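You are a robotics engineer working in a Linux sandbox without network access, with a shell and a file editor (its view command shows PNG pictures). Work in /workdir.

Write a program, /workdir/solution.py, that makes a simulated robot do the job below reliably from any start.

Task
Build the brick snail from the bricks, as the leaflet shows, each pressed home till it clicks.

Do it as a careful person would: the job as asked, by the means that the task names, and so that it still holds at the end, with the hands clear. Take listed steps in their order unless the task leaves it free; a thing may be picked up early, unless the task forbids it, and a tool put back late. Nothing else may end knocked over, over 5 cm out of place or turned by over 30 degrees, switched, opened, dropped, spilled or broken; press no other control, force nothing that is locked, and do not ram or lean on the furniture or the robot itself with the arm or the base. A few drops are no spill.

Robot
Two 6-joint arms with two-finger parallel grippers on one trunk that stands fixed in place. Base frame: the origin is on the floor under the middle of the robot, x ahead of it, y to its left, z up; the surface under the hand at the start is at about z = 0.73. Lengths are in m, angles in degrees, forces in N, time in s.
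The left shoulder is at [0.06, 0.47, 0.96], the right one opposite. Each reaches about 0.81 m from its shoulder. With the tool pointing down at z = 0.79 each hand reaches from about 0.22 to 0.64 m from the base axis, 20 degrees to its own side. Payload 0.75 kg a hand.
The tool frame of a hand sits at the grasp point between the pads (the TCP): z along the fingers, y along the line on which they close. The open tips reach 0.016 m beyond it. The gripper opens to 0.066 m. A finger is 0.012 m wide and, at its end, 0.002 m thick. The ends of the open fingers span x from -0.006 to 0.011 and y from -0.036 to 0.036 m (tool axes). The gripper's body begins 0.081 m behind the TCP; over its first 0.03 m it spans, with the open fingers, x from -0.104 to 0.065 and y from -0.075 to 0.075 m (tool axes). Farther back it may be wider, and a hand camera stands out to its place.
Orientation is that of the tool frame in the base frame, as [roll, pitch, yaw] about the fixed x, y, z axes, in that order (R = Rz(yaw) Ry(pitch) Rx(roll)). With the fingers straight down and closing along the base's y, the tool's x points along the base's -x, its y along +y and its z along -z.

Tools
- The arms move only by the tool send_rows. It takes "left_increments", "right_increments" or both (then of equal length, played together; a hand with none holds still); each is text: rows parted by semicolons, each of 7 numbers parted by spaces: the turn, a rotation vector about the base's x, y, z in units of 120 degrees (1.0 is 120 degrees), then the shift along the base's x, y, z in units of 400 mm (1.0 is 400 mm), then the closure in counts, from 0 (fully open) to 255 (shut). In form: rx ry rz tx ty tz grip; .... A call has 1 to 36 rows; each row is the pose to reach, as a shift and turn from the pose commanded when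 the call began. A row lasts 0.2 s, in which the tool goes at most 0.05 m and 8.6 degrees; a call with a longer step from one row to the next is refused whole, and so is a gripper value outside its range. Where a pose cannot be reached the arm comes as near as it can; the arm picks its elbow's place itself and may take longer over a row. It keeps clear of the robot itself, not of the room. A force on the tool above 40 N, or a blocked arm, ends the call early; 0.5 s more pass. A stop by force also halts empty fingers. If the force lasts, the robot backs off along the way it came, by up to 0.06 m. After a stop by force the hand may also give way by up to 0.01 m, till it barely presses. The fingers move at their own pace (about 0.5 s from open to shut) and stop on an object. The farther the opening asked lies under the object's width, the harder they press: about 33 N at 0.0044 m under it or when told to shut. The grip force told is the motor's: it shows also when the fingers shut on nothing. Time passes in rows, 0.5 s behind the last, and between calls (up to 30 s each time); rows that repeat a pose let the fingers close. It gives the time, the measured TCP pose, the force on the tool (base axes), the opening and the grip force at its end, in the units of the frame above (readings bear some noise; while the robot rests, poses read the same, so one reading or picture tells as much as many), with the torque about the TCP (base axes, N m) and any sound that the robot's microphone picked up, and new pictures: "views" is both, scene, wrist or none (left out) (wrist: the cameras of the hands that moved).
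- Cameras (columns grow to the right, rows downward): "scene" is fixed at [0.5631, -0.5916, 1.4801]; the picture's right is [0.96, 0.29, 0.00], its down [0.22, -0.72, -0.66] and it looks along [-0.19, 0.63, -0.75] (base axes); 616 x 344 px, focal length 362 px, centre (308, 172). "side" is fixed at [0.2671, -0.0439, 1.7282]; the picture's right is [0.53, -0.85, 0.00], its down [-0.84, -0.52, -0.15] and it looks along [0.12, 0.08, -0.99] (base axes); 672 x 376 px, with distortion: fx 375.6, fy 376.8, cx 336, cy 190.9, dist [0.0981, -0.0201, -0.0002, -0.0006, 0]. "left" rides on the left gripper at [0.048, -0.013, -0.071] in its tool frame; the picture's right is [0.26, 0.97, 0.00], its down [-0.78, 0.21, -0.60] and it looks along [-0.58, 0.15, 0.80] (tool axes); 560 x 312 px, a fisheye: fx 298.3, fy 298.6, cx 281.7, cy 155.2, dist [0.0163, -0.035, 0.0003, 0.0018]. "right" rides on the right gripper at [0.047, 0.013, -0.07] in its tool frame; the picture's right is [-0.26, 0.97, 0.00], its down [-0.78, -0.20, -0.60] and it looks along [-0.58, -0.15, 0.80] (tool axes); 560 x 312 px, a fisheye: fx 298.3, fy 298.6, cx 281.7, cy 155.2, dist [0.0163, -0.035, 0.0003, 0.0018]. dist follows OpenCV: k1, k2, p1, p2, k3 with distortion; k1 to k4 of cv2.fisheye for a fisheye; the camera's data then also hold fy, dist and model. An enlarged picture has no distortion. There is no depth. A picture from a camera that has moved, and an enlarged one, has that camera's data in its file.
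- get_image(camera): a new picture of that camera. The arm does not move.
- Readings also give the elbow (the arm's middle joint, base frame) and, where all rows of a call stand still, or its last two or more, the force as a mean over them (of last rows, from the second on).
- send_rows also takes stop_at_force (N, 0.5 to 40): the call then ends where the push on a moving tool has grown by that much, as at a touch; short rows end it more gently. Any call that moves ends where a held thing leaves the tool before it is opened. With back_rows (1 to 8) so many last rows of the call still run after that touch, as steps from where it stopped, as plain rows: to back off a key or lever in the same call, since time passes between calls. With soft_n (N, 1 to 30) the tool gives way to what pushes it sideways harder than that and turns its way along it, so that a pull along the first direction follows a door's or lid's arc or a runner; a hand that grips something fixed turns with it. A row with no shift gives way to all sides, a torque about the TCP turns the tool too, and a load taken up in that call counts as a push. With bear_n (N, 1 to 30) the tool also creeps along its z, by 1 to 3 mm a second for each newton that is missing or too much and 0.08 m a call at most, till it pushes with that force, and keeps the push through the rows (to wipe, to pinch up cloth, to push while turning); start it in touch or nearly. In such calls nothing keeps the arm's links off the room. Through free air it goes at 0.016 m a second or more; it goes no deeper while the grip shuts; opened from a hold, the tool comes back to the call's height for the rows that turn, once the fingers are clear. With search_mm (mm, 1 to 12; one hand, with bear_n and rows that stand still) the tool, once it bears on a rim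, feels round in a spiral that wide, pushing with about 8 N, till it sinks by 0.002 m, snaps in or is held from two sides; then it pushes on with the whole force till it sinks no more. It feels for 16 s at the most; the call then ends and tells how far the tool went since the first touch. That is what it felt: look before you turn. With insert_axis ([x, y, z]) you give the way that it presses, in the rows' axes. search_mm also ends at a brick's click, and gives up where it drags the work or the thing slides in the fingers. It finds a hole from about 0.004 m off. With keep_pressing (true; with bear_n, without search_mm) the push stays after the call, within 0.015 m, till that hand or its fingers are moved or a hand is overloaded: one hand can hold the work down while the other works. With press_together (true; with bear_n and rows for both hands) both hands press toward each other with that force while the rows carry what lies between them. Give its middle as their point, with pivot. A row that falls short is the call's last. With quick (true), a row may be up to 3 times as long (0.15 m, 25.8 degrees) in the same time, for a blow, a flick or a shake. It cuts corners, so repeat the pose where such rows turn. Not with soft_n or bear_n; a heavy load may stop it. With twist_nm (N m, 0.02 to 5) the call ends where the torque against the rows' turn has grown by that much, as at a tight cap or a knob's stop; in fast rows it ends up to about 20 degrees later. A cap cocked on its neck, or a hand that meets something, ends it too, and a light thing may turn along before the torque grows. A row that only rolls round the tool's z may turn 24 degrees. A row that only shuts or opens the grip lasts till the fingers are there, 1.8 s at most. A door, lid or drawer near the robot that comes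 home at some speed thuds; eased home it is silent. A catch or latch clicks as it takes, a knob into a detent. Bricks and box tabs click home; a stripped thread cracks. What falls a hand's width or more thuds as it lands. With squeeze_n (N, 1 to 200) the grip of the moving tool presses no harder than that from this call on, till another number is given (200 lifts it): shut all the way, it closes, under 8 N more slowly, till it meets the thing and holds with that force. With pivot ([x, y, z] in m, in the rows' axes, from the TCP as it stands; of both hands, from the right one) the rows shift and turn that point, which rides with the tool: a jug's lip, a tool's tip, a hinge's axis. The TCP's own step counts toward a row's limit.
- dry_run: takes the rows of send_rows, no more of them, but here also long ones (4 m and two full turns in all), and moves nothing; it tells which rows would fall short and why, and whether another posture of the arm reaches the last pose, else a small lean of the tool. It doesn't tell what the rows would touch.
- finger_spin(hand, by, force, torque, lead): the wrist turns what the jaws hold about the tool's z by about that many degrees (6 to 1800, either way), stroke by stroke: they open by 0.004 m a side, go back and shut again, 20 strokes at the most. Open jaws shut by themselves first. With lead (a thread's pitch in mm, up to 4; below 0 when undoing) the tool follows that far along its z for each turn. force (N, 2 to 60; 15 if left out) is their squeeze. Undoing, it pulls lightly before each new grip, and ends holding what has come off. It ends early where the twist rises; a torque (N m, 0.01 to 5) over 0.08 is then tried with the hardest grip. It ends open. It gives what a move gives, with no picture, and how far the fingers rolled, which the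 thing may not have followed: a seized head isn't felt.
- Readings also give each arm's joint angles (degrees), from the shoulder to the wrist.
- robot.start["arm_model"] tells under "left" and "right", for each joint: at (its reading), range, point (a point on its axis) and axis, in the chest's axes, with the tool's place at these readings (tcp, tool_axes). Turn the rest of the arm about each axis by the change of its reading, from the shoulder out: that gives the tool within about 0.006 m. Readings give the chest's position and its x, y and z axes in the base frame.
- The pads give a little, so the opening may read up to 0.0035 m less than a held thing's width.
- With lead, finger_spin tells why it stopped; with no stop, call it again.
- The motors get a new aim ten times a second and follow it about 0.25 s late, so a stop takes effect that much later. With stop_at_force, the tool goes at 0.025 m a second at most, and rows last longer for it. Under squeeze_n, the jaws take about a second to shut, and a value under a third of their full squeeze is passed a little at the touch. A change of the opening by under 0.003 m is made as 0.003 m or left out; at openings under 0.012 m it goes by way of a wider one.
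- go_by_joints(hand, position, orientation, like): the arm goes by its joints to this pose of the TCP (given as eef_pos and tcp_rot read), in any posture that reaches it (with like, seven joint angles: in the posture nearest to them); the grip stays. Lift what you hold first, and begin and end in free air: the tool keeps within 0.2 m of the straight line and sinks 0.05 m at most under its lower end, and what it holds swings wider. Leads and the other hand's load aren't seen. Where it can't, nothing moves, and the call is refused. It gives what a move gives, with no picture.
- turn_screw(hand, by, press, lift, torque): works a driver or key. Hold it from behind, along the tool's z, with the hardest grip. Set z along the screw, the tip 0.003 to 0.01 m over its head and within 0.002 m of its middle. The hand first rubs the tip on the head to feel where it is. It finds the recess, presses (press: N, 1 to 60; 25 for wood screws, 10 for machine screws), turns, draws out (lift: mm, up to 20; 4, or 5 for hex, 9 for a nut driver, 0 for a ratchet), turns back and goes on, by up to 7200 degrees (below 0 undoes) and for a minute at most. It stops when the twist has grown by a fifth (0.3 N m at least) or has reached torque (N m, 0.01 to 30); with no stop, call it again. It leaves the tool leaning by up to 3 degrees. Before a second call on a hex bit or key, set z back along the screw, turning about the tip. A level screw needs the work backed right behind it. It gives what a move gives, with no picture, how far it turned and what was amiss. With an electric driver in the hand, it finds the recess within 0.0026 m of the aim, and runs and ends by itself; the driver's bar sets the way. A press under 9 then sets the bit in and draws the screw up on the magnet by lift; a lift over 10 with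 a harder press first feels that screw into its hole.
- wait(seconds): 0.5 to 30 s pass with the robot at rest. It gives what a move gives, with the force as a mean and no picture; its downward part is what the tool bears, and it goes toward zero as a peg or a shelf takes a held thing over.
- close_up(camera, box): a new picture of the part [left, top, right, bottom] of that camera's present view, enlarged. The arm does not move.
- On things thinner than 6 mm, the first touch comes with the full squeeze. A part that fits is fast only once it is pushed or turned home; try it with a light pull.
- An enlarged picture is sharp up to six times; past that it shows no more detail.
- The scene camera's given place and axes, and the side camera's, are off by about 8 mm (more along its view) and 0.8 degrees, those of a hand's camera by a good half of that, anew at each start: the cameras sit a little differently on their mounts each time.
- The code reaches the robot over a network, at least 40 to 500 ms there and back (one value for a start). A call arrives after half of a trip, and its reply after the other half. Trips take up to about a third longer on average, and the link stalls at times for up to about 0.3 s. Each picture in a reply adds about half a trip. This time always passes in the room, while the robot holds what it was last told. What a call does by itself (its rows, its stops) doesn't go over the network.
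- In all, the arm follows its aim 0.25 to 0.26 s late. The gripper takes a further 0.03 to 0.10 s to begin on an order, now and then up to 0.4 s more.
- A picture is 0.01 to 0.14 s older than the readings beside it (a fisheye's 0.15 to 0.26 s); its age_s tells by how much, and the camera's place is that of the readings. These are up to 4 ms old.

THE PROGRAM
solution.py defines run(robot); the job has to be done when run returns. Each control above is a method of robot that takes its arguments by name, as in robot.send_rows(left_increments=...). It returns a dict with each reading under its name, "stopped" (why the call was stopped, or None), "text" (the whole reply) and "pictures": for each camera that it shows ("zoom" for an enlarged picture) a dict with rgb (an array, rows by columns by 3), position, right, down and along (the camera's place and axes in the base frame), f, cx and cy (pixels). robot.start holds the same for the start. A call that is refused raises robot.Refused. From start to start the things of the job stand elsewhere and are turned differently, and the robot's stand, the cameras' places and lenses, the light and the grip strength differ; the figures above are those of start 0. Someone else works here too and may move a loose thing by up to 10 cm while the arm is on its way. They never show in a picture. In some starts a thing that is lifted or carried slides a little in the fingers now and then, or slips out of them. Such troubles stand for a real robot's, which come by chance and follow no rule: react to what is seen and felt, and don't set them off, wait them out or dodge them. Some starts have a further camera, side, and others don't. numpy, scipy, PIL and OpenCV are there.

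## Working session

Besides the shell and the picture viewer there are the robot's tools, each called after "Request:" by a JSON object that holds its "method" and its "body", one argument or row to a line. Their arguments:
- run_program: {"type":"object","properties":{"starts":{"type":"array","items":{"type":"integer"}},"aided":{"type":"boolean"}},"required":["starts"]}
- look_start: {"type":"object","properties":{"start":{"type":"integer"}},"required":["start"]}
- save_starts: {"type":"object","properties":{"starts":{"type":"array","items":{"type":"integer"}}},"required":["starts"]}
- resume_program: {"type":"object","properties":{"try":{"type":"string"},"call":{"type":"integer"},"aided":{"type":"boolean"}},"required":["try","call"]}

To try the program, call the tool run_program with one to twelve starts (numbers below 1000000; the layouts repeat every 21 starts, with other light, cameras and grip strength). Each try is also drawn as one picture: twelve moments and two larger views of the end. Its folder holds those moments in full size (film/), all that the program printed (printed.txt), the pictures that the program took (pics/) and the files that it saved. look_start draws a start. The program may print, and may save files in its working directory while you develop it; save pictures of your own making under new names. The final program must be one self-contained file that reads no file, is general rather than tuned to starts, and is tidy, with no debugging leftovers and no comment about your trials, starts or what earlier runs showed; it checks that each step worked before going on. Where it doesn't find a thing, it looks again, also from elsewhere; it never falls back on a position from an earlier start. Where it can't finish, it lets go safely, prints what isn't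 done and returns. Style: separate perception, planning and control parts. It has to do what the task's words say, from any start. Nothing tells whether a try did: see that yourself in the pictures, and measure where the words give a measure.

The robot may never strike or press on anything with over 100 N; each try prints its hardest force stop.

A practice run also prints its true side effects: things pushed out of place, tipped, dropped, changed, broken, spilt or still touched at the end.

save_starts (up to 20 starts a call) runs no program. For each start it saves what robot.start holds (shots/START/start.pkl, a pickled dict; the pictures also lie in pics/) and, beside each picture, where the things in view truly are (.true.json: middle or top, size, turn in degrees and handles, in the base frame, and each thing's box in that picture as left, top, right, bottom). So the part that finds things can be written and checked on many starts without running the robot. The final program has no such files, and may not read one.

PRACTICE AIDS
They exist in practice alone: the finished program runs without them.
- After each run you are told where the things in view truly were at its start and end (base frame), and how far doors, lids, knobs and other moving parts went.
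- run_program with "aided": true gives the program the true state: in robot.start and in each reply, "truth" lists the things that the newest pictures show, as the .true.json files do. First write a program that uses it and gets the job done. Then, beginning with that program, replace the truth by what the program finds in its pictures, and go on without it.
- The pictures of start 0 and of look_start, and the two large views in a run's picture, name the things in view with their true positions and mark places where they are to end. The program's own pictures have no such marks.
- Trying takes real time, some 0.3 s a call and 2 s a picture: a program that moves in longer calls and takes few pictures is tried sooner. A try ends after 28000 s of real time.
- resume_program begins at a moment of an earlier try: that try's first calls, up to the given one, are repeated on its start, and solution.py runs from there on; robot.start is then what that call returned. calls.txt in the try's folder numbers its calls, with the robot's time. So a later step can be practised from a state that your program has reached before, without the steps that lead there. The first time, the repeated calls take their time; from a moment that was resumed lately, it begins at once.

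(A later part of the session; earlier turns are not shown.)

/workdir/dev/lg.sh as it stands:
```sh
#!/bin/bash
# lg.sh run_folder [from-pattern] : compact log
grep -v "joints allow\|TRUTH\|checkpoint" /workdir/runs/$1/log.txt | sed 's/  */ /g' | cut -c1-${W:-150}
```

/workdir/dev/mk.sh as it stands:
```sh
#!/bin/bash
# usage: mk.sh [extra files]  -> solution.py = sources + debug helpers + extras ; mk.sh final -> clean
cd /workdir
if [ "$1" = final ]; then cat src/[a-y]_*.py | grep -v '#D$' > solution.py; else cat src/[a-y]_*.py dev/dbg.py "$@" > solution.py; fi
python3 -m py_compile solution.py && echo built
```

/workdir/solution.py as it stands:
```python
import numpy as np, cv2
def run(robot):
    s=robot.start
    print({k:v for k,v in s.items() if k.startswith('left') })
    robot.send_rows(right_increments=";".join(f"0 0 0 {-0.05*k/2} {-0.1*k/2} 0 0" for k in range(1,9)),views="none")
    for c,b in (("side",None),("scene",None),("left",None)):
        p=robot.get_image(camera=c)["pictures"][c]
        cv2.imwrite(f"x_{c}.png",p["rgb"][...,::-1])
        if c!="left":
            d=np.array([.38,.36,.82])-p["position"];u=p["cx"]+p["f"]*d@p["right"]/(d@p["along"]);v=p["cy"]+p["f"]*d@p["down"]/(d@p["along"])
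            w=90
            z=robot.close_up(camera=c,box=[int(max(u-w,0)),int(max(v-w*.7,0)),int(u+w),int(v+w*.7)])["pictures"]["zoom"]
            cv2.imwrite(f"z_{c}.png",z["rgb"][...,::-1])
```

```bash
cd /workdir; cat src/k_job.py; cat dev/dbg.py | head -60
```

```text
# ======================================================================================
# Control: the job.
# ======================================================================================

SETBACKS_PER_BRICK = 8


class Unfinished(Exception):
    """The job cannot go on."""


class Job:
    """`fresh` is the place whose brick is set but not yet checked; `clicked` and `home` hold those heard and seen."""

    def __init__(self, robot):
        self.robot, self.layout = robot, Layout()
        self.hands = [Hand(robot, side, self.layout) for side in ("left", "right")]
        self.chains = [hand.chain for hand in self.hands]
        pictures = robot.start["pictures"]
        self.fixed_cameras = {camera: pictures[camera] for camera in ("side", "scene") if camera in pictures}
        self.builder = self.fresh = None
        self.clicked, self.home = set(), set()

    def use(self, chain):
        """Takes the other arm out of the way and returns the hand of this one, ready for work."""
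        hand, other = sorted(self.hands, key=lambda hand: hand.chain is not chain)
        if other.miss(other.parked) > 0.03:
            other.stand_by()
        if hand.miss(hand.parked) < 0.03:
            hand.stand_by()
        if not hand.has_bearings:
            hand.take_bearings()
        return hand

    def close_ups(self, camera):
        """Enlarged views of the work area from a fixed camera, without what the arms hide."""
        boxes = zoom_boxes(View(self.fixed_cameras[camera]))
        views = [View(self.robot.close_up(camera=camera, box=box)["pictures"]["zoom"]) for box in boxes]
        for view, hand in itertools.product(views, self.hands):
            block_arm(view, hand.chain, hand.joints)
        return views

    def overviews(self):
        """Views from above: first those of the fixed cameras, then those of the hands from several places."""
        for hand in self.hands:
            hand.park()
        for camera, picture in self.fixed_cameras.items():
            views = self.close_ups(camera)
            for hand in self.hands:
                for tool in uncovering_poses(picture, hand.chain, hand.parked, hand.lookouts):
                    hand.stand_by()
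                    hand.go(tool)
                    views += self.close_ups(camera)
                hand.park()
            yield from_above(views)
        for hand in self.hands:
            hand.stand_by()
            hand.grip(FULL_OPENING)
            for lookout in hand.lookouts:
                hand.go(lookout)
                yield from_above([hand.look()])
            hand.park()

    def look_over(self):
        """Finds the plate and the upright bricks anew."""
        layout = self.layout
        census = survey(self.overviews(), layout.model(), layout.unprovided(layout.strays()), layout.doubted, layout.ground)
        if not census:
            raise Setback("the plate is not to be seen")
        layout.take_in(census)
        draw_plan(self) #D

    def seek(self, piece, spots):
        """Looks from near by round these spots for a brick like this, lying anyhow. Returns whether one was found."""
        for spot in spots:
            finds = [self.use(chain).look_for(piece, np.r_[spot[:2], TABLE], viewpoint)
                     for chain, viewpoint in viewpoints(self.chains, self.layout, spot)]
            _, found = max(finds, key=lambda find: find[0], default=(0, None))
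            if found is not None:
                self.take_back(Piece(piece.colour, piece.kind, found))
                return True
        return False

    def take_back(self, piece):
        """Counts a brick that was found again among the built ones if it sits on its studs, else among the loose."""
        layout = self.layout
        place = layout.missing()[0]
        target = layout.plate.pose @ place.pose
        sideways, height = min(offset_from(target @ twin, piece.pose, place.kind) for twin in place.kind.twins())
        if piece.matches(place) and sideways < 2 * MM and height < HOME:
            self.count_in(place)
        else:
            if level_gaps(apply(piece.pose, piece.kind.outline), column_of(PLATE, layout.plate.pose)).min() > 2 * MM:
                piece.pose = piece.kind.settled(piece.pose)
            layout.loose.append(piece)

    def count_in(self, place):
        self.layout.built.append(place)
        self.fresh = place

    def write_off(self, place):
        """Takes a brick that is not on its studs out of the model, so that it is sought and set again."""
        self.layout.built.remove(place)
        self.layout.lose(place, self.layout.plate.pose @ place.pose)
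        self.clicked.discard(place)
        self.home.discard(place)
        self.fresh = None if self.fresh is place else self.fresh
        raise Setback(f"the {place} is not on its studs")

    def recover(self):
        """Frees the hands and finds the brick that got away, or else everything anew."""
        layout = self.layout
        self.free_hands()
        lost, layout.lost = layout.lost, None
        if lost and self.seek(lost, [lost.pose[:3, 3]]):
            return
        self.look_over()
        for place in layout.missing()[:1]:
            if not any(piece.matches(place) for piece in layout.loose):
                self.seek(place, hiding_places(layout, place))

    def relay(self, piece, keep_off=()):
        """Brings a brick a step nearer to lying where the building arm can take it."""
        plans = self.chains, self.builder, self.layout, piece, keep_off
        relay = plan_relay(*plans)
        if relay:
            return self.carry(piece, relay, keep_off)
        graspable = any(grasp.cost < RISKY for chain in self.chains for grasp in grasps(chain, self.layout, piece))
        drag = None if graspable or piece.kind is ROUND or piece.astray else plan_drag(self.chains, self.layout, piece)
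        if drag:
            log('DRAG', piece, piece.pose[:2, 3], drag.move, 'lean', drag.tool[:2, 2]) #D
            self.use(drag.chain).drag(piece, drag.tool, drag.move)
            return self.look_over()
        way = plan_making_way(*plans)
        if not way:
            if piece.astray:
                self.layout.lose(piece, piece.pose)
            raise Setback(f"the {piece} cannot be taken where it lies")
        log('WAY') #D
        return self.relay(*way)

    def carry(self, piece, relay, keep_off):
        hand = self.use(relay.chain)
        log('RELAY', piece, piece.pose[:3, 3], piece.pose[2, :3], hand.side, '%.2f' % relay.grasp.cost, relay.grasp.opening, 'lean', relay.grasp.tool[:2, 2]) #D
        if hand.pick_up(piece, relay.grasp):
            hand.put_down(self.free_pose(hand, keep_off, otherwise=relay.target))

    def free_pose(self, hand, keep_off=(), otherwise=None):
        """Where a hand best puts down the brick that it holds."""
        grasp = Grasp(0, inverse(hand.held), hand.opening + 10 * MM, hand.rest)
        _, target = best_put_down(hand.chain, self.builder, self.layout, hand.load, grasp, keep_off)
        log('  to', None if target is None else target[:2, 3]) #D
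        return otherwise if target is None else target

    def prepare_site(self):
        """Sees to it that one arm reaches all places that are still empty."""
        layout = self.layout
        for _ in range(8):
            if self.builder and seat_margins(self.builder, layout.plate.pose, layout.missing()) > -10 * MM:
                return
            site = plan_site(self.chains, layout)
            if not site:
                raise Setback("the plate cannot be brought within reach")
            self.builder, layout.plate.pose, goal = site
            log('SITE', self.builder.shoulder, fmt(difference(goal, layout.plate.pose))) #D
            if goal is not layout.plate.pose:
                obstacles = in_the_way(layout, goal)
                if obstacles:
                    self.relay(obstacles[0], sweep(layout.plate.pose, goal))
                else:
                    self.use(self.builder).slide_plate(goal)

    def fetch(self, place):
        """Gets a brick for this place into the building hand. Bricks that lie astray are dealt with first."""
        layout = self.layout
        for _ in range(9):
            self.mend()
            pieces = layout.strays() or [piece for piece in layout.loose if piece.matches(place)]
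            if not pieces:
                raise Setback(f"no loose {place} is to be seen")
            options = [(building_grasp(self.builder, layout, piece, place), piece) for piece in pieces]
            grasp, piece = min(options, key=lambda option: (option[0].cost if option[0] else np.inf,
                                                           apart(option[1].pose, shift(*self.builder.shoulder))))
            if grasp:
                hand = self.use(self.builder)
                log('PICK', piece, piece.pose[:2, 3], '%.2f' % grasp.cost, grasp.opening) #D
                if hand.pick_up(piece, grasp):
                    return hand
            else:
                self.relay(piece)
        raise Setback(f"the {place} cannot be brought within reach")

    def add(self, place):
        log('=====', place); checkpoint(self) #D
        self.prepare_site()
        hand = self.fetch(place)
        hand.set_brick(place)
        self.count_in(place)
        try:
            hand.let_go()
        finally:
            if "click" in hand.sounds:
                self.clicked.add(place)

    def make_fast(self, place):
        """Presses from above until the brick has clicked and is seen to be home."""
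        hand = self.use(self.builder)
        for presses_left in (3, 2, 1, 0):
            self.mend()
            rise = hand.inspect(place)
            if rise < HOME:
                self.home.add(place)
            elif place not in self.clicked and (rise == np.inf or not presses_left):
                self.write_off(place)
            if not presses_left or place in self.clicked & self.home:
                break
            if hand.press_from_above(place):
                self.clicked.add(place)
            log('  TOP', hand.sounds) #D
        self.fresh = None

    def mend(self):
        """If a brick was heard to come off its studs, sees that all are there and presses until it has clicked back."""
        if not any(hand.popped for hand in self.hands):
            return
        hand = self.use(self.builder)
        for place in topmost(self.layout):
            if hand.inspect(place) == np.inf:
                self.forget_pop()
                self.write_off(place)
            clicked = hand.press_from_above(place)
            log('  MEND', place, hand.sounds) #D
            if clicked:
                break
        else:
            self.clicked -= set(topmost(self.layout))
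        self.forget_pop()

    def forget_pop(self):
        for hand in self.hands:
            hand.popped = False

    def free_hands(self):
        """Puts down what a hand still holds, on a free spot or else where it came from."""
        for hand in self.hands:
            if hand.load and hand.load.kind is not PLATE:
                last_seen = hand.slip_pose()
                if not hand.empty:
                    hand.go(raised(hand.tool, 15 * MM), pace=0.4)
                if hand.empty:
                    self.layout.lose(hand.load, last_seen)
                else:
                    hand.put_down(hand.load.pose if hand.tried_put_down else self.free_pose(hand, otherwise=hand.load.pose))
            if hand.load:
                hand.let_go()

    def build(self):
        setbacks, in_doubt = Counter(), True
        while self.fresh or self.layout.missing():
            try:
                if in_doubt:
                    self.recover()
                in_doubt = False
                if not self.fresh:
                    self.add(self.layout.missing()[0])
                self.make_fast(self.fresh)
            except Setback as trouble:
                log('SETBACK', trouble) #D
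                place, in_doubt = self.fresh or self.layout.missing()[0], True
                print(f"Setback with the {place}: {trouble}.")
                setbacks[place] += 1
                if setbacks[place] == SETBACKS_PER_BRICK:
                    raise Unfinished(f"the {place} could not be set") from None

    def withdraw(self):
        for step in [self.free_hands] + [hand.stand_by for hand in self.hands]:
            try:
                step()
            except Setback as trouble:
                print(f"Setback in withdrawing: {trouble}.")

    def report(self):
        checked = self.clicked & self.home
        for place in LEAFLET:
            brick = f"the {place} of layer {round(place.pose[2, 3] / BRICK_HEIGHT) + 1}"
            if place not in self.layout.built:
                print(f"Not done: {brick} is not set.")
            elif place not in checked:
                print(f"Not sure: {brick} is set, but was not both heard and seen to go home.")
        if len(checked) == len(LEAFLET):
            print("The snail is built; every brick clicked and was seen in its place.")


def run(robot):
    job = Job(robot)
    try:
        job.build()
    except Unfinished as trouble:
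        print(f"Stopped: {trouble}.")
    job.withdraw()
    job.report()


import pickle, builtins, time
np.set_printoptions(precision=3,suppress=True,linewidth=220)
LOG=open('log.txt','w')
def log(*a): builtins.print(*a,file=LOG,flush=True)
def fmt(d): return '[%6.1f %6.1f %6.1f |%5.1f %5.1f %5.1f]'%(*(d[:3]/MM),*(d[3:]/DEG))
def draw(view,bodies,frame,img=None,col=(0,255,255),screens=()):
    if img is None: img=np.ascontiguousarray(view.rgb[...,::-1]).copy()
    e=edges_in_sight(view,bodies,frame,screens)
    for p in view.project(apply(frame,e.point)):
        cv2.circle(img,tuple(np.rint(p*16).astype(int)),10,col,-1,cv2.LINE_AA,4)
    return img
N=[0]
def save(img,tag):
    N[0]+=1;cv2.imwrite('v%03d_%s.jpg'%(N[0],tag),img);log('      pic',N[0],tag)
def draw_top(top,F):
    img=np.ascontiguousarray(top.rgb[...,::-1]).copy()
    for f in F: draw(top,f.kind.alone,inverse(top.frame)@f.pose,img)
    save(img,'top')
def draw_plan(job): log('  LOOSE',[(str(p),np.round(p.pose[:2,3],3).tolist()) for p in job.layout.loose],job.layout.plate.pose[:2,3],yaw_of(job.layout.plate.pose)/DEG,[(b.pose[:2,3],b.half) for b in job.layout.ground.blocks],'litter',[(p.spot[:2],p.tint) for p in job.layout.ground.litter])
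def checkpoint(job):
    r=job.robot;state=dict(builder=job.chains.index(job.builder) if job.builder else None,
        hands=[{k:v for k,v in h.__dict__.items() if k in('doubt','aim_is_guess','closure','aim','looked_from','mount','has_bearings')} for h in job.hands],gives=[(h.give.terms,h.give.doubt,h.chain.bias) for h in job.hands],
        plate=job.layout.plate.pose,loose=[(p.colour,KINDS_.index(p.kind),p.pose) for p in job.layout.loose],built=[LEAFLET.index(b) for b in job.layout.built],cams=job.fixed_cameras,
        blocks=[tuple(b) for b in job.layout.ground.blocks],ground={k:(v.astype(np.float16) if v.dtype!=bool else v) for k,v in job.layout.ground.__dict__.items() if k not in('grid','blocks','litter')})
    t=max(h.reply['time'] for h in job.hands);pickle.dump(state,open('ck_%06.1f.pkl'%t,'wb'));log('  checkpoint',t)
KINDS_=[TWO,THREE,FOUR,SLOPE,ROUND,PLATE]
def restore(robot,path):
    now=robot.start
    class R:
        start=pickle.load(open('/workdir/shots/0/start.pkl','rb'))
    job=Job(R);job.robot=robot;state=pickle.load(open(path,'rb'));job.fixed_cameras=state['cams']
    for k,(h,d) in enumerate(zip(job.hands,state['hands'])):
        h.__dict__.update(d);h.robot=robot;h._note(now);h.give.terms,h.give.doubt,h.chain.bias=state['gives'][k]
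    job.builder=None if state['builder'] is None else job.chains[state['builder']]
    L=job.layout;L.plate=Piece('green',PLATE,state['plate']);L.built=[LEAFLET[k] for k in state['built']]
    L.loose=[Piece(c,KINDS_[k],p) for c,k,p in state['loose']];G=L.ground=Ground.__new__(Ground)
    G.__dict__.update({k:(v.astype(np.float32) if v.dtype!=bool else v) for k,v in state['ground'].items()})
    G.grid=np.stack(np.broadcast_arrays(np.arange(AREA_NEAR,AREA_FAR,G.CELL)[:,None],np.arange(-AREA_SIDE,AREA_SIDE,G.CELL),TABLE),-1)
    G.blocks=[Column(*b) for b in state.get('blocks',[])];G.litter=[];job.clicked=set(L.built);job.home=set(L.built)
    return job
def dump_view(hand,view,piece,spot,plate):
    L=hand.layout
    pickle.dump(dict(rgb=view.rgb,f=view.focal,centre=view.centre,frame=view.frame,blocked=view.blocked,piece=(piece.colour,KINDS_.index(piece.kind)),spot=spot,plate=plate,
        built=[LEAFLET.index(b) for b in L.built],loose=[(p.colour,KINDS_.index(p.kind),p.pose) for p in L.loose]),open('sv_%03d.pkl'%(N[0]+1),'wb'))
```

```bash
cd /workdir; rm -rf /tmp/src_044; cp -r src /tmp/src_044; dev/mk.sh dev/e_drop.py
```

```text
built
```

Request:
{"method": "run_program", "body": {
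  "starts": [12,13,18,20],
  "aided": true
}}

```text
start 12: the program ran to its end; ended at 3734 s after 1270 calls; force stops 0; side effects: none; picture: runs/044_start12/film.png
truly, at the start (base frame, m): green base plate middle [0.401, 0.106, 0.735], turned -69.0 degrees; yellow two-by-two sloped brick middle [0.336, -0.122, 0.742], turned 124.0 degrees; yellow two-by-four brick middle [0.363, 0.335, 0.742], turned 91.0 degrees; yellow two-by-four brick middle [0.324, -0.196, 0.742], turned -109.0 degrees; red two-by-three brick middle [0.264, 0.286, 0.742], turned -26.0 degrees; white two-by-three brick middle [0.647, -0.234, 0.742], turned -59.0 degrees; yellow two-by-two brick middle [0.281, 0.355, 0.742], turned -135.0 degrees; white two-by-two brick middle [0.543, 0.056, 0.742], turned 102.0 degrees; blue two-by-four brick middle [0.513, -0.14, 0.742], turned 126.0 degrees; red two-by-two sloped brick middle [0.531, -0.237, 0.742], turned -58.0 degrees; white two-by-two brick middle [0.27, -0.273, 0.742], turned -70.0 degrees; red two-by-two sloped brick middle [0.276, 0.12, 0.742], turned -75.0 degrees; yellow two-by-three brick middle [0.511, 0.27, 0.742], turned 22.0 degrees; black round brick middle [0.575, 0.186, 0.742], turned 137.0 degrees; black round brick middle [0.426, 0.322, 0.742], turned 4.0 degrees; sticker middle [0.431, 0.475, 0.805], turned -90.0 degrees
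truly, at the end (base frame, m): green base plate middle [0.381, 0.125, 0.735], turned -68.0 degrees; yellow two-by-two sloped brick middle [0.405, 0.065, 0.748], turned -68.0 degrees; yellow two-by-four brick middle [0.362, 0.169, 0.748], turned 112.0 degrees; yellow two-by-four brick middle [0.387, 0.11, 0.748], turned -68.0 degrees; red two-by-three brick middle [0.396, 0.088, 0.767], turned -68.0 degrees; white two-by-three brick middle [0.378, 0.132, 0.767], turned -68.0 degrees; yellow two-by-two brick middle [0.356, 0.184, 0.767], turned -158.0 degrees; white two-by-two brick middle [0.387, 0.11, 0.806], turned -68.0 degrees; blue two-by-four brick middle [0.381, 0.125, 0.787], turned 112.0 degrees; red two-by-two sloped brick middle [0.375, 0.139, 0.806], turned 112.0 degrees; white two-by-two brick middle [0.399, 0.08, 0.787], turned 22.0 degrees; red two-by-two sloped brick middle [0.399, 0.08, 0.806], turned -68.0 degrees; yellow two-by-three brick middle [0.353, 0.191, 0.786], turned -68.0 degrees; black round brick middle [0.355, 0.209, 0.806], turned 174.0 degrees; black round brick middle [0.34, 0.203, 0.806], turned -114.0 degrees; sticker middle [0.431, 0.475, 0.805], turned -90.0 degrees
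truly, parts that move: gift box right front ear turns from 90 (shut) to 0 (open) degrees: -0 at the start, -0 to -0 on the way, -0 at the end
Setback with the yellow 2x4 brick: dropped.
Setback with the yellow 2x2 slope: the yellow 2x2 slope is not where it was seen.
Setback with the yellow 2x2 slope: dropped.
Setback with the red 2x3 brick: dropped.
Setback with the white 2x2 brick: dropped.
Setback with the white 2x2 brick: the white 2x2 brick does not lie right in the hand.
Setback with the white 2x2 brick: the white 2x2 brick is not where it was seen.
Setback with the white 2x2 brick: no loose white 2x2 brick is to be seen.
Setback with the white 2x2 brick: dropped.
Setback with the white 2x2 brick: the white 2x2 brick does not lie as it was seen.
Setback with the red 2x2 slope: dropped.
Setback with the black round: dropped.
Setback with the black round: the black round is not where it was seen.
Setback with the black round: no loose black round is to be seen.
Setback with the black round: the black round is not where it was seen.
Setback with the black round: dropped.
The snail is built; every brick clicked and was seen in its place.

start 13: the program ran to its end; ended at 4658 s after 1215 calls; force stops 0; side effects: none; picture: runs/044_start13/film.png
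truly, at the start (base frame, m): green base plate middle [0.399, -0.145, 0.735], turned -93.0 degrees; yellow two-by-two sloped brick middle [0.264, -0.388, 0.742], turned -143.0 degrees; yellow two-by-four brick middle [0.274, -0.081, 0.742], turned 0.0 degrees; yellow two-by-four brick middle [0.539, -0.142, 0.742], turned 9.0 degrees; red two-by-three brick middle [0.56, 0.038, 0.742], turned 8.0 degrees; white two-by-three brick middle [0.281, -0.311, 0.742], turned 68.0 degrees; yellow two-by-two brick middle [0.403, 0.11, 0.742], turned 152.0 degrees; white two-by-two brick middle [0.291, 0.021, 0.742], turned -76.0 degrees; blue two-by-four brick middle [0.468, -0.311, 0.742], turned 155.0 degrees; red two-by-two sloped brick middle [0.307, -0.21, 0.742], turned -134.0 degrees; white two-by-two brick middle [0.324, -0.434, 0.742], turned -74.0 degrees; red two-by-two sloped brick middle [0.38, 0.247, 0.742], turned -12.0 degrees; yellow two-by-three brick middle [0.432, 0.005, 0.742], turned 28.0 degrees; black round brick middle [0.55, 0.13, 0.742], turned 123.0 degrees; black round brick middle [0.307, 0.11, 0.742], turned 18.0 degrees; sticker middle [0.431, 0.325, 0.805], turned -90.0 degrees
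truly, at the end (base frame, m): green base plate middle [0.385, -0.157, 0.735], turned -93.0 degrees; yellow two-by-two sloped brick middle [0.388, -0.093, 0.748], turned 87.0 degrees; yellow two-by-four brick middle [0.382, -0.205, 0.748], turned 87.0 degrees; yellow two-by-four brick middle [0.386, -0.141, 0.748], turned 87.0 degrees; red two-by-three brick middle [0.387, -0.117, 0.767], turned 87.0 degrees; white two-by-three brick middle [0.384, -0.165, 0.767], turned 87.0 degrees; yellow two-by-two brick middle [0.381, -0.221, 0.767], turned 177.0 degrees; white two-by-two brick middle [0.386, -0.141, 0.806], turned -93.0 degrees; blue two-by-four brick middle [0.385, -0.157, 0.786], turned -93.0 degrees; red two-by-two sloped brick middle [0.387, -0.109, 0.806], turned 87.0 degrees; white two-by-two brick middle [0.387, -0.109, 0.786], turned -3.0 degrees; red two-by-two sloped brick middle [0.384, -0.173, 0.806], turned -93.0 degrees; yellow two-by-three brick middle [0.381, -0.229, 0.786], turned 87.0 degrees; black round brick middle [0.372, -0.244, 0.806], turned 25.0 degrees; black round brick middle [0.229, -0.147, 0.738], turned -99.0 degrees; sticker middle [0.431, 0.325, 0.805], turned -90.0 degrees
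truly, parts that move: gift box front wall turns from 90 (shut) to 0 (open) degrees: 0 at the start, 0 to 0 on the way, 0 at the end; gift box right front ear turns from 90 (shut) to 0 (open) degrees: -0 at the start, -0 to -0 on the way, -0 at the end
Setback with the yellow 2x4 brick: dropped.
Setback with the yellow 2x4 brick: dropped.
Setback with the white 2x3 brick: dropped.
Setback with the blue 2x4 brick: dropped.
Setback with the yellow 2x3 brick: dropped.
Setback with the black round: dropped.
Setback with the black round: no loose black round is to be seen.
Setback with the black round: no loose black round is to be seen.
Setback with the black round: no loose black round is to be seen.
Setback with the black round: no loose black round is to be seen.
Setback with the black round: no loose black round is to be seen.
Setback with the black round: no loose black round is to be seen.
Setback with the black round: no loose black round is to be seen.
Setback with the black round: no loose black round is to be seen.
Stopped: the black round could not be set.
Not done: the black round of layer 4 is not set.

start 18: the program ran to its end; ended at 3523 s after 1353 calls; force stops 0; side effects: none; picture: runs/044_start18/film.png
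truly, at the start (base frame, m): green base plate middle [0.529, -0.102, 0.735], turned 94.0 degrees; yellow two-by-two sloped brick middle [0.313, -0.128, 0.742], turned -50.0 degrees; yellow two-by-four brick middle [0.515, 0.125, 0.742], turned -156.0 degrees; yellow two-by-four brick middle [0.397, -0.202, 0.742], turned -128.0 degrees; red two-by-three brick middle [0.463, 0.294, 0.742], turned -91.0 degrees; white two-by-three brick middle [0.373, -0.048, 0.742], turned 43.0 degrees; yellow two-by-two brick middle [0.562, 0.231, 0.742], turned -6.0 degrees; white two-by-two brick middle [0.612, 0.056, 0.742], turned -30.0 degrees; blue two-by-four brick middle [0.527, -0.29, 0.742], turned 35.0 degrees; red two-by-two sloped brick middle [0.414, -0.114, 0.742], turned 173.0 degrees; white two-by-two brick middle [0.33, 0.032, 0.742], turned -94.0 degrees; red two-by-two sloped brick middle [0.442, 0.227, 0.742], turned 13.0 degrees; yellow two-by-three brick middle [0.358, 0.331, 0.742], turned -19.0 degrees; black round brick middle [0.509, 0.03, 0.742], turned -80.0 degrees; black round brick middle [0.517, 0.258, 0.742], turned 139.0 degrees; sticker middle [0.481, 0.425, 0.805], turned -90.0 degrees
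truly, at the end (base frame, m): green base plate middle [0.514, -0.272, 0.735], turned 105.0 degrees; yellow two-by-two sloped brick middle [0.497, -0.21, 0.748], turned 105.0 degrees; yellow two-by-four brick middle [0.51, -0.256, 0.748], turned -75.0 degrees; yellow two-by-four brick middle [0.527, -0.318, 0.748], turned -75.0 degrees; red two-by-three brick middle [0.503, -0.233, 0.767], turned -75.0 degrees; white two-by-three brick middle [0.516, -0.279, 0.767], turned 105.0 degrees; yellow two-by-two brick middle [0.531, -0.333, 0.767], turned -75.0 degrees; white two-by-two brick middle [0.51, -0.256, 0.806], turned 15.0 degrees; blue two-by-four brick middle [0.514, -0.272, 0.786], turned 105.0 degrees; red two-by-two sloped brick middle [0.501, -0.225, 0.806], turned 105.0 degrees; white two-by-two brick middle [0.501, -0.225, 0.787], turned 105.0 degrees; red two-by-two sloped brick middle [0.518, -0.287, 0.806], turned -75.0 degrees; yellow two-by-three brick middle [0.533, -0.341, 0.786], turned 105.0 degrees; black round brick middle [0.529, -0.359, 0.806], turned -125.0 degrees; black round brick middle [0.545, -0.355, 0.806], turned -121.0 degrees; sticker middle [0.481, 0.425, 0.805], turned -90.0 degrees
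truly, parts that move: gift box front wall turns from 90 (shut) to 0 (open) degrees: 0 at the start, 0 to 0 on the way, 0 at the end; gift box right front ear turns from 90 (shut) to 0 (open) degrees: -0 at the start, -0 to -0 on the way, -0 at the end
Setback with the yellow 2x4 brick: dropped.
Setback with the yellow 2x4 brick: the yellow 2x4 brick is not where it was seen.
Setback with the yellow 2x2 slope: dropped.
Setback with the red 2x3 brick: dropped.
Setback with the yellow 2x2 brick: dropped.
Setback with the blue 2x4 brick: dropped.
Setback with the white 2x2 brick: dropped.
Setback with the red 2x2 slope: dropped.
Setback with the yellow 2x3 brick: dropped.
Setback with the black round: dropped.
Setback with the black round: dropped.
Setback with the black round: the black round is not where it was seen.
Setback with the black round: the black round does not lie as it was seen.
Setback with the black round: the black round does not lie as it was seen.
Setback with the black round: the black round is not where it was seen.
Setback with the black round: the black round is not where it was seen.
The snail is built; every brick clicked and was seen in its place.

start 20: the program ran to its end; ended at 2950 s after 1573 calls; force stops 0; side effects: none; picture: runs/044_start20/film.png
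truly, at the start (base frame, m): green base plate middle [0.466, -0.117, 0.735], turned 83.0 degrees; yellow two-by-two sloped brick middle [0.304, -0.28, 0.742], turned -87.0 degrees; yellow two-by-four brick middle [0.257, -0.038, 0.742], turned -165.0 degrees; yellow two-by-four brick middle [0.422, 0.02, 0.742], turned 179.0 degrees; red two-by-three brick middle [0.369, 0.146, 0.742], turned 78.0 degrees; white two-by-three brick middle [0.394, -0.398, 0.742], turned -96.0 degrees; yellow two-by-two brick middle [0.31, 0.083, 0.742], turned -7.0 degrees; white two-by-two brick middle [0.541, 0.058, 0.742], turned -156.0 degrees; blue two-by-four brick middle [0.409, -0.333, 0.742], turned -14.0 degrees; red two-by-two sloped brick middle [0.336, -0.096, 0.742], turned 127.0 degrees; white two-by-two brick middle [0.311, -0.158, 0.742], turned 127.0 degrees; red two-by-two sloped brick middle [0.241, 0.029, 0.742], turned -85.0 degrees; yellow two-by-three brick middle [0.288, 0.282, 0.742], turned -21.0 degrees; black round brick middle [0.421, 0.064, 0.742], turned 13.0 degrees; black round brick middle [0.491, 0.181, 0.742], turned -164.0 degrees; sticker middle [0.381, 0.325, 0.805], turned -90.0 degrees
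truly, at the end (base frame, m): green base plate middle [0.418, -0.157, 0.735], turned 82.0 degrees; yellow two-by-two sloped brick middle [0.427, -0.094, 0.748], turned 82.0 degrees; yellow two-by-four brick middle [0.411, -0.205, 0.748], turned -98.0 degrees; yellow two-by-four brick middle [0.42, -0.142, 0.748], turned 82.0 degrees; red two-by-three brick middle [0.423, -0.118, 0.767], turned 82.0 degrees; white two-by-three brick middle [0.417, -0.165, 0.767], turned -98.0 degrees; yellow two-by-two brick middle [0.409, -0.221, 0.767], turned 82.0 degrees; white two-by-two brick middle [0.42, -0.142, 0.806], turned -98.0 degrees; blue two-by-four brick middle [0.418, -0.157, 0.787], turned 82.0 degrees; red two-by-two sloped brick middle [0.424, -0.11, 0.806], turned 82.0 degrees; white two-by-two brick middle [0.424, -0.11, 0.787], turned 172.0 degrees; red two-by-two sloped brick middle [0.415, -0.173, 0.806], turned -98.0 degrees; yellow two-by-three brick middle [0.408, -0.229, 0.787], turned -98.0 degrees; black round brick middle [0.3, -0.117, 0.742], turned 59.0 degrees; black round brick middle [0.491, 0.181, 0.742], turned -164.0 degrees; sticker middle [0.381, 0.325, 0.805], turned -90.0 degrees
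truly, parts that move: gift box front wall turns from 90 (shut) to 0 (open) degrees: 0 at the start, 0 to 0 on the way, 0 at the end
Setback with the yellow 2x4 brick: dropped.
Setback with the red 2x3 brick: dropped.
Setback with the white 2x3 brick: dropped.
Setback with the white 2x3 brick: the white 2x3 brick does not lie as it was seen.
Setback with the yellow 2x2 brick: dropped.
Setback with the blue 2x4 brick: dropped.
Setback with the blue 2x4 brick: the blue 2x4 brick cannot be taken where it lies.
Setback with the yellow 2x3 brick: the yellow 2x3 brick is not where it was seen.
Setback with the black round: dropped.
Setback with the black round: a brick of the model has come loose.
Setback with the black round: a brick of the model has come loose.
Setback with the black round: a brick of the model has come loose.
Setback with the black round: a brick of the model has come loose.
Setback with the black round: a brick of the model has come loose.
Setback with the black round: a brick of the model has come loose.
Setback with the black round: a brick of the model has come loose.
Stopped: the black round could not be set.
Not done: the black round of layer 4 is not set.
Not done: the black round of layer 4 is not set.
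```

```bash
cd /workdir; W=190 dev/lg.sh 044_start20 | awk '/===== black round/{f=1} f' | grep -v "^      go\|pic " | cut -c1-200 | head -150
```

```text
===== black round
 go [ -1.1 -0.3 1.4 | -0.1 -0.3 0.1] t 1153 w 0.0659 [4.61, 1.07, 0.66] sync [0.021 0.255 1.252]
 go [ -0.3 -0.8 -2.3 | -0.3 0.4 0.4] t 1157 w 0.0393 [-3.22, 1.46, -1.42] sync [-0.279 0.011 -1.312]
RELAY black round [0.421 0.063 0.73 ] [0. 0. 1.] left 0.00 0.0316 lean [ 0. -0.]
 go [ -0.4 1.2 -1.6 | 0.4 0.3 -0.0] t 1162 w 0.0314 [-1.64, 1.71, 1.14] sync [-0.63 -0.767 -0.254]
 sight round 1 rise 0 0.66 0.76 n77 [ 2.2 -0.2 1.3 | -0.5 -0.2 -0.4]
 go [ -0.3 0.8 0.7 | 0.1 0.2 0.2] t 1165 w 0.0314 [1.32, -1.68, 1.98] sync [-0.721 -0.107 0.823]
 sight round 1 rise 0 0.59 0.64 n77 [ 0.6 -0.2 -0.6 | -0.3 -0.1 0.5]
 go [ 0.6 -0.7 1.8 | -0.3 -0.3 -0.0] t 1166 w 0.0314 [0.23, -0.3, 1.61] sync [-0.993 0.423 0.015]
 go [ -0.1 1.4 0.9 | 0.1 0.0 -0.0] t 1168 w 0.0314 [6.78, -7.09, -3.12] sync [0.718 0.61 3.026]
 go [ -0.9 2.3 0.3 | 0.1 -0.1 -0.1] t 1169 w 0.0314 [-5.29, 6.24, 1.53] sync [-1.507 0.589 -3.105]
 go [ 1.0 -0.6 -0.1 | -0.2 0.2 -0.2] t 1171 w 0.0314 [6.73, -7.38, -3.16] sync [ 1.187 -0.15 3.221]
 go [ 0.2 -0.1 -0.6 | -0.2 0.0 0.2] t 1172 w 0.0314 [-5.91, 6.32, 1.5] sync [-1.074 -0.166 -3.102]
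 go [ -0.1 -0.0 -1.5 | -0.0 0.1 0.1] t 1174 w 0.0314 [-3.26, 4.38, 2.05] sync [-0.788 -0.502 -1.81 ]
 shut 0.0148 32.9
 go [ 0.9 -1.0 -0.8 | -0.1 0.2 0.1] t 1177 w 0.0148 [2.02, -1.54, -3.88] sync [ 1.028 -0.771 1.061]
 held 0.65 n51 [ -0.0 0.2 -1.4 | 0.0 -0.1 0.0]
 to [ 0.316 -0.002]
 go [ -0.1 -0.2 0.0 | 0.1 0.0 -0.2] t 1181 w 0.0148 [5.53, -9.03, -2.77] sync [1.041 0.079 3.285]
DROPPED black round f 0.60 [0.358 0.024 0.768]
SETBACK dropped
 go [ 1.1 0.1 2.2 | -0.2 -0.1 0.0] t 1187 w 0.0099 [-0.01, 0.39, -3.25] sync [ 0.392 0.242 -0.004]
 go [ 1.6 1.4 0.2 | -0.2 0.1 0.5] t 1190 w 0.0659 [6.1, -7.63, -1.93] sync [0.868 0.317 2.768]
 sight plate 12 rise 0 0.68 0.65 n840 [ -2.0 -2.4 2.9 | 0.1 0.8 0.1]
 TRUE [('black round brick', [0.379, 0.093, 0.738], 90, -18.0)]
 SEEK black round [0.391 0.043 0.73 ] 19 (array([0.381, 0.085, 0.733]), array([0.129, 0.992, 0.009]))
 go [ 0.5 -0.3 0.0 | -0.3 -0.1 0.2] t 1201 w 0.0659 [-5.96, 8.06, -0.08] sync [-1.335 -0.083 -3.408]
 TRUE [('black round brick', [0.379, 0.093, 0.738], 90, -18.0)]
 SEEK black round [0.391 0.043 0.73 ] 24 (array([0.382, 0.116, 0.73 ]), array([-0.256, 0.966, -0.038]))
===== black round
RELAY black round [0.382 0.116 0.738] [-0.156 0.988 -0. ] left 1.60 0.025279031881744983 lean [ 0.205 -0.763]
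 go [ -1.2 0.9 -1.1 | 0.2 0.6 0.1] t 1228 w 0.026 [-2.88, 4.97, 1.42] sync [-0.923 -0.467 -1.633]
 sight round 1 rise 0 0.79 0.00 n36 [ -0.2 -12.2 -8.3 | 0.3 0.5 0.7]
 go [ 1.2 -1.2 0.3 | -0.4 0.2 -0.1] t 1230 w 0.026 [-3.81, 7.96, 2.04] sync [-1.062 -0.509 -2.794]
 sight round 1 rise 0 0.75 0.00 n46 [ 0.7 -0.0 -0.1 | 1.4 -0.3 0.3]
 go [ 0.5 -1.0 -0.1 | -0.4 0.2 0.2] t 1232 w 0.026 [-4.34, 8.2, 2.0] sync [-1.087 -0.362 -2.947]
 go [ 0.6 -1.4 -0.2 | -0.5 -0.2 0.1] t 1233 w 0.026 [-3.97, 7.46, 3.05] sync [-1.027 -0.152 -2.888]
 shut 0.014 33.0
 go [ 0.4 -1.0 1.1 | -0.1 0.0 0.2] t 1236 w 0.014 [5.13, -9.82, -4.02] sync [ 1.132 -0.371 4.011]
 held 0.75 n28 [ 0.6 0.6 -0.4 | 0.8 3.5 -0.6]
 to [0.38 0.11]
 go [ -1.6 0.6 -0.4 | -0.3 0.1 0.4] t 1244 w 0.014 [-1.8, 5.27, 2.22] sync [-0.955 0.179 -1.708]
 held 0.78 n28 [ -0.1 0.2 0.4 | 0.2 0.3 -0.1]
 go [ 2.8 -3.9 10.1 | -0.5 -0.7 -0.4] t 1247 w 0.0144 [-4.02, 8.06, 15.98] sync [-0.754 0.387 -4.406]
 go [ -0.0 0.2 -0.8 | -0.2 0.2 0.1] t 1250 w 0.0234 [2.2, -6.16, -4.6] sync [ 0.656 -0.049 2.237]
RELAY black round [0.383 0.106 0.73 ] [-0. -0. 1.] left 0.01 0.0316 lean [-0. -0.]
 go [ 2.4 -2.5 3.2 | -0.3 -0.6 -0.1] t 1260 w 0.0314 [5.78, -6.38, -2.32] sync [0.77 0.143 2.594]
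 sight round 1 rise 0 0.70 0.80 n77 [ -1.5 -4.8 4.1 | -0.6 -0.7 1.5]
 go [ -0.5 0.2 -0.8 | 0.0 0.0 -0.3] t 1262 w 0.0314 [1.17, -1.34, 2.46] sync [-0.545 -0.033 0.375]
 sight round 1 rise 0 0.62 0.73 n77 [ 0.4 -0.9 0.1 | -0.1 -0.3 -4.5]
 go [ 0.3 -0.2 0.6 | -0.1 -0.0 -0.1] t 1264 w 0.0314 [-3.63, 3.95, 2.09] sync [-0.953 0.016 -1.747]
 go [ 0.9 -0.4 0.7 | -0.2 -0.4 -0.1] t 1265 w 0.0314 [-0.86, 1.07, 2.2] sync [-0.874 0.121 -0.807]
 shut 0.0144 33.0
 go [ -0.7 1.7 -1.0 | 0.5 0.3 0.1] t 1269 w 0.0144 [-0.08, 0.34, -3.92] sync [ 0.611 -0.399 0.37 ]
 held 0.63 n51 [ -0.4 0.1 -1.7 | 0.2 0.0 -0.0]
 to [0.284 0.014]
 go [ -1.8 -0.5 -0.8 | 0.2 0.1 0.1] t 1273 w 0.0144 [-2.1, 4.04, 1.9] sync [-0.75 -0.539 -1.305]
 held 0.65 n50 [ -0.1 0.0 0.2 | -0.3 0.2 -0.0]
 go [ -0.5 -1.7 5.2 | -0.3 -0.0 -0.1] t 1275 w 0.0144 [-1.0, 1.41, 10.04] sync [-0.454 -0.142 -0.396]
 go [ 0.3 0.7 1.5 | 0.0 -0.0 0.1] t 1278 w 0.0234 [0.88, -1.41, -3.27] sync [0.409 0.105 0.626]
 go [ 0.1 1.0 -1.7 | 0.1 -0.1 0.0] t 1283 w 0.0234 [3.3, -0.99, -0.49] sync [0.525 0.292 0.707]
PICK black round [0.283 0.012] 0.08 0.0316
 go [ -0.1 -0.2 -1.1 | 0.4 -0.2 0.0] t 1289 w 0.0321 [-3.48, -7.36, 0.47] sync [-1.395 0.585 -3.227]
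 sight round 1 rise 0 0.58 0.54 n77 [ -0.6 -0.7 -1.3 | -0.1 0.2 2.8]
 go [ 0.5 2.1 1.7 | 0.6 -0.2 0.2] t 1291 w 0.0321 [0.65, 1.17, 1.9] sync [-0.857 0.273 -0.114]
 sight round 1 rise 0 0.59 0.59 n77 [ 0.3 0.6 -1.0 | -0.2 0.2 5.1]
 go [ 0.5 1.1 -0.0 | 0.1 -0.1 -0.1] t 1293 w 0.0321 [-3.6, -7.64, 1.19] sync [-0.968 -0.597 -2.337]
 go [ -0.7 -1.9 -1.6 | -0.5 0.1 -0.0] t 1294 w 0.0321 [-0.46, -1.68, 1.53] sync [-0.727 -0.436 -0.349]
 shut 0.0144 32.8
 go [ 1.1 2.0 0.3 | 0.3 -0.1 0.2] t 1298 w 0.0144 [0.57, 1.58, -3.43] sync [ 0.801 -0.073 0.573]
 held 0.61 n50 [ -0.5 -0.8 -0.8 | 0.6 0.8 0.0]
 go [ 0.7 -0.8 0.9 | 0.0 -0.1 -0.1] t 1303 w 0.0144 [5.62, 3.9, -1.42] sync [0.622 0.241 2.022]
 held 0.54 n49 [ -0.0 -0.1 0.1 | 0.1 0.3 0.0]
 sight plate 12 rise 0 0.65 0.75 n1444 [ 4.3 -2.2 1.0 | -0.4 -0.5 -0.1]
 go [ -1.1 -0.3 -1.0 | -0.0 0.1 0.2] t 1305 w 0.0144 [1.6, 1.34, 1.68] sync [-0.558 0.175 0.481]
 held 0.51 n49 [ 0.1 0.0 -0.1 | -0.1 -0.2 -0.0]
 sight plate 12 rise 0 0.63 0.74 n1084 [ 0.5 -0.1 0.4 | -0.1 0.0 -0.2]
 REL [ -0.9 0.7 2.7 | 0.1 0.0 0.5]
 push 2.0 [1.72, 0.97, 4.32] sync [-0.484 0.234 0.154] xyz [ 408.472 -247.064 820.999] w 0.0144
 push 3.2 [3.98, 0.54, 11.15] sync [-0.071 0.787 0.709] xyz [ 408.497 -247.18 821.014] w 0.0144
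 push 4.4 [3.28, -0.13, 12.69] sync [-0.002 0.575 0.557] xyz [ 408.495 -247.093 821.008] w 0.0144
 push 5.6000000000000005 [3.43, -0.8, 11.62] sync [-0.124 0.366 0.931] xyz [ 408.511 -247.082 821.023] w 0.0144
 push 0 [1.86, 1.42, -0.99] sync [-0.067 0.256 0.556] xyz [ 408.424 -247.083 821.033] w 0.0144
 go [ 0.8 0.3 1.6 | 0.3 -0.2 -0.5] t 1317 w 0.0144 [5.46, 3.67, -2.74] sync [0.5 0.212 1.94 ]
 held 0.49 n48 [ 0.0 0.1 -0.0 | -0.3 0.1 0.0]
 hang? 0.64 [ 5.3 -0.7 15.4 | 0.3 0.2 -1.0]
 sight plate 12 rise 0 0.64 0.74 n1144 [ -0.3 0.1 -0.1 | 0.1 -0.1 0.0]
 REL [ -0.6 0.1 3.9 | 0.0 0.1 -0.3]
 push 2.0 [0.43, 0.18, 2.01] sync [-0.65 -0.133 0.162] xyz [ 407.234 -247.895 821.982] w 0.0144
 push 3.2 [1.97, 0.3, 7.16] sync [-0.388 0.375 0.42 ] xyz [ 405.255 -247.669 821.105] w 0.0144
 push 4.4 [2.32, -1.31, 9.48] sync [-0.208 0.197 0.771] xyz [ 405.171 -247.557 821.121] w 0.0144
 push 5.6000000000000005 [4.42, -0.31, 10.83] sync [-0.189 0.472 1.185] xyz [ 404.987 -247.546 821.135] w 0.0144
 push 6.800000000000001 [3.49, -1.01, 12.09] sync [-0.27 0.444 0.57 ] xyz [ 404.998 -247.561 821.039] w 0.0144
 push 0 [1.97, 1.47, -0.06] sync [0.054 0.219 0.646] xyz [ 404.997 -247.36 821.139] w 0.0144
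 go [ 0.5 -0.8 0.9 | 0.4 0.1 -0.2] t 1331 w 0.0144 [5.41, 3.71, -2.75] sync [0.552 0.307 2.163]
 held 0.50 n49 [ -0.1 -0.1 0.1 | 0.2 -0.0 -0.0]
 hang? 0.24 [ 0.1 -0.4 10.5 | -0.5 0.8 -0.9]
 sight plate 12 rise 0 0.64 0.73 n1113 [ -0.0 0.1 -0.1 | 0.0 -0.0 -0.0]
 REL [ 0.5 0.5 2.5 | 0.0 -0.0 -0.1]
 push 2.0 [3.71, 2.22, 4.99] sync [-0.376 0.48 1.077] xyz [ 407.556 -249.25 821.012] w 0.0144
 push 3.2 [3.65, 0.68, 9.84] sync [-0.064 0.454 0.947] xyz [ 407.572 -249.238 821.028] w 0.0144
 push 4.4 [3.95, 0.81, 11.31] sync [-0.111 0.712 0.928] xyz [ 407.483 -249.252 821.031] w 0.0144
 push 5.6000000000000005 [2.92, -0.82, 12.64] sync [-0.098 0.413 0.527] xyz [ 407.513 -249.341 821.055] w 0.0144
 push 0 [0.97, 0.5, -0.25] sync [-0.042 0.117 -0.026] xyz [ 407.825 -249.256 821.06 ] w 0.0144
 go [ -0.0 0.7 0.4 | 0.2 0.1 0.2] t 1344 w 0.0144 [5.47, 3.4, -2.78] sync [0.685 0.149 2.144]
 held 0.48 n48 [ 0.1 0.1 -0.1 | -0.2 -0.1 -0.0]
 hang? 0.63 [ 5.2 -2.0 13.9 | 0.2 0.1 -0.3]
 sight plate 12 rise 0 0.63 0.73 n1121 [ -0.0 0.3 0.2 | 0.0 -0.0 0.0]
 REL [ -0.5 0.0 3.3 | 0.0 -0.1 0.1]
 push 2.0 [1.78, 0.62, 2.83] sync [-0.564 0.109 0.37 ] xyz [ 406.557 -247.636 821.001] w 0.0144
 push 3.2 [3.79, 0.76, 10.4] sync [-0.038 0.577 0.899] xyz [ 406.587 -247.726 820.925] w 0.0144
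 push 4.4 [2.73, -0.78, 10.34] sync [-0.182 0.448 0.844] xyz [ 406.613 -247.726 821.043] w 0.0144
 push 5.6000000000000005 [3.89, -0.39, 10.66] sync [-0.199 0.37 0.987] xyz [ 406.53 -247.715 820.959] w 0.0144
 push 0 [0.23, 0.07, -1.25] sync [-0.063 -0.026 0.558] xyz [ 405.72 -248.375 820.863] w 0.0144
 go [ -0.0 0.6 1.2 | 0.2 -0.0 -0.2] t 1356 w 0.0144 [5.19, 3.33, -2.61] sync [0.549 0.193 2.07 ]
 held 0.49 n48 [ 0.0 0.1 0.0 | -0.3 0.3 0.0]
 hang? 0.64 [ 5.3 -1.7 14.6 | -0.0 0.3 -0.6]
 sight plate 12 rise 0 0.64 0.73 n1129 [ 0.0 0.1 0.0 | -0.0 0.0 -0.1]
 REL [ 0.6 -0.3 3.2 | -0.1 0.0 -0.3]
 push 2.0 [2.28, 0.64, 3.94] sync [-0.499 0.311 0.49 ] xyz [ 405.351 -249.016 820.835] w 0.0144
 push 3.2 [2.72, -0.51, 11.6] sync [0.082 0.388 0.55 ] xyz [ 405.469 -249.004 820.751] w 0.0144
 push 4.4 [2.92, -0.35, 13.22] sync [-0.002 0.698 0.419] xyz [ 405.493 -249.019 820.764] w 0.0144
 push 5.6000000000000005 [3.24, -0.98, 13.64] sync [0.006 0.536 0.679] xyz [ 405.406 -248.92 820.773] w 0.0144
 push 0 [2.97, 2.29, 0.95] sync [0.173 0.446 0.933] xyz [ 405.406 -248.82 820.773] w 0.0144
 go [ -0.1 -0.8 0.3 | -0.1 -0.1 0.2] t 1369 w 0.0144 [4.41, 3.32, -2.87] sync [0.55 0.214 1.8 ]
 held 0.52 n49 [ -0.1 0.0 0.0 | -0.3 -0.3 0.0]
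 hang? 0.62 [ 6.6 -1.8 14.0 | 0.6 0.0 -0.4]
 sight plate 12 rise 0 0.63 0.73 n1096 [ 0.0 -0.2 -0.2 | -0.1 -0.1 0.1]
 REL [ -0.6 0.7 3.4 | 0.5 0.2 0.1]
 push 2.0 [2.45, 0.62, 4.97] sync [-0.277 0.13 0.699] xyz [ 407.6 -248.585 821.137] w 0.0144
 push 3.2 [0.83, -1.27, 7.7] sync [-0.346 0.065 0.234] xyz [ 407.529 -248.673 821.161] w 0.0144
 push 4.4 [2.23, -0.79, 9.43] sync [-0.195 0.102 0.626] xyz [ 407.533 -248.661 821.067] w 0.0144
 push 5.6000000000000005 [3.54, -0.85, 12.43] sync [-0.101 0.462 0.673] xyz [ 407.546 -248.662 821.077] w 0.0144
 push 0 [-0.85, -0.52, -0.58] sync [-0.073 -0.234 -0.05 ] xyz [ 406.525 -249.607 820.976] w 0.0144
 go [ 0.6 0.6 1.2 | -0.1 0.2 0.1] t 1381 w 0.0144 [5.41, 3.61, -2.63] sync [ 0.789 -0.216 2.654]
 held 0.51 n49 [ 0.1 0.0 -0.3 | -0.0 -0.4 0.0]
 hang? 0.60 [ 5.4 -0.9 14.7 | 0.6 -0.4 -0.3]
 sight plate 12 rise 0 0.64 0.74 n1109 [ -0.4 0.3 0.2 | 0.0 0.1 -0.1]
 REL [ 0.2 -0.5 2.2 | -0.1 -0.2 0.0]
 push 2.0 [1.98, 0.72, 5.67] sync [-0.33 0.082 0.638] xyz [ 407.216 -248.368 820.757] w 0.0144
 push 3.2 [1.17, -0.93, 6.45] sync [-0.404 0.017 0.585] xyz [ 406.948 -248.445 820.687] w 0.0144
 push 4.4 [0.69, -1.23, 7.94] sync [-0.412 -0.087 0.229] xyz [ 406.948 -248.445 820.687] w 0.0144
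 push 5.6000000000000005 [1.7, -1.78, 11.22] sync [-0.247 0.096 0.35 ] xyz [ 406.863 -248.431 820.901] w 0.0144
 push 0 [-0.3, -0.09, -0.39] sync [-0.04 -0.15 -0.034] xyz [ 406.457 -249.391 820.806] w 0.0144
 go [ -0.4 -1.1 2.2 | 0.2 0.1 -0.0] t 1393 w 0.0144 [5.3, 3.41, -2.08] sync [0.327 0.315 2.061]
 held 0.49 n49 [ -0.1 -0.0 0.0 | 0.1 -0.2 0.0]
 hang? 0.37 [ 6.3 -1.5 13.1 | -0.1 0.2 -0.8]
 sight plate 12 rise 0 0.64 0.72 n1108 [ 0.1 -0.1 -0.2 | -0.0 -0.1 -0.0]
 REL [ 0.1 -0.3 2.4 | -0.2 -0.0 0.0]
 push 2.0 [2.09, 0.54, 7.09] sync [-0.211 0.182 0.364] xyz [ 407.807 -248.227 820.946] w 0.0144
```

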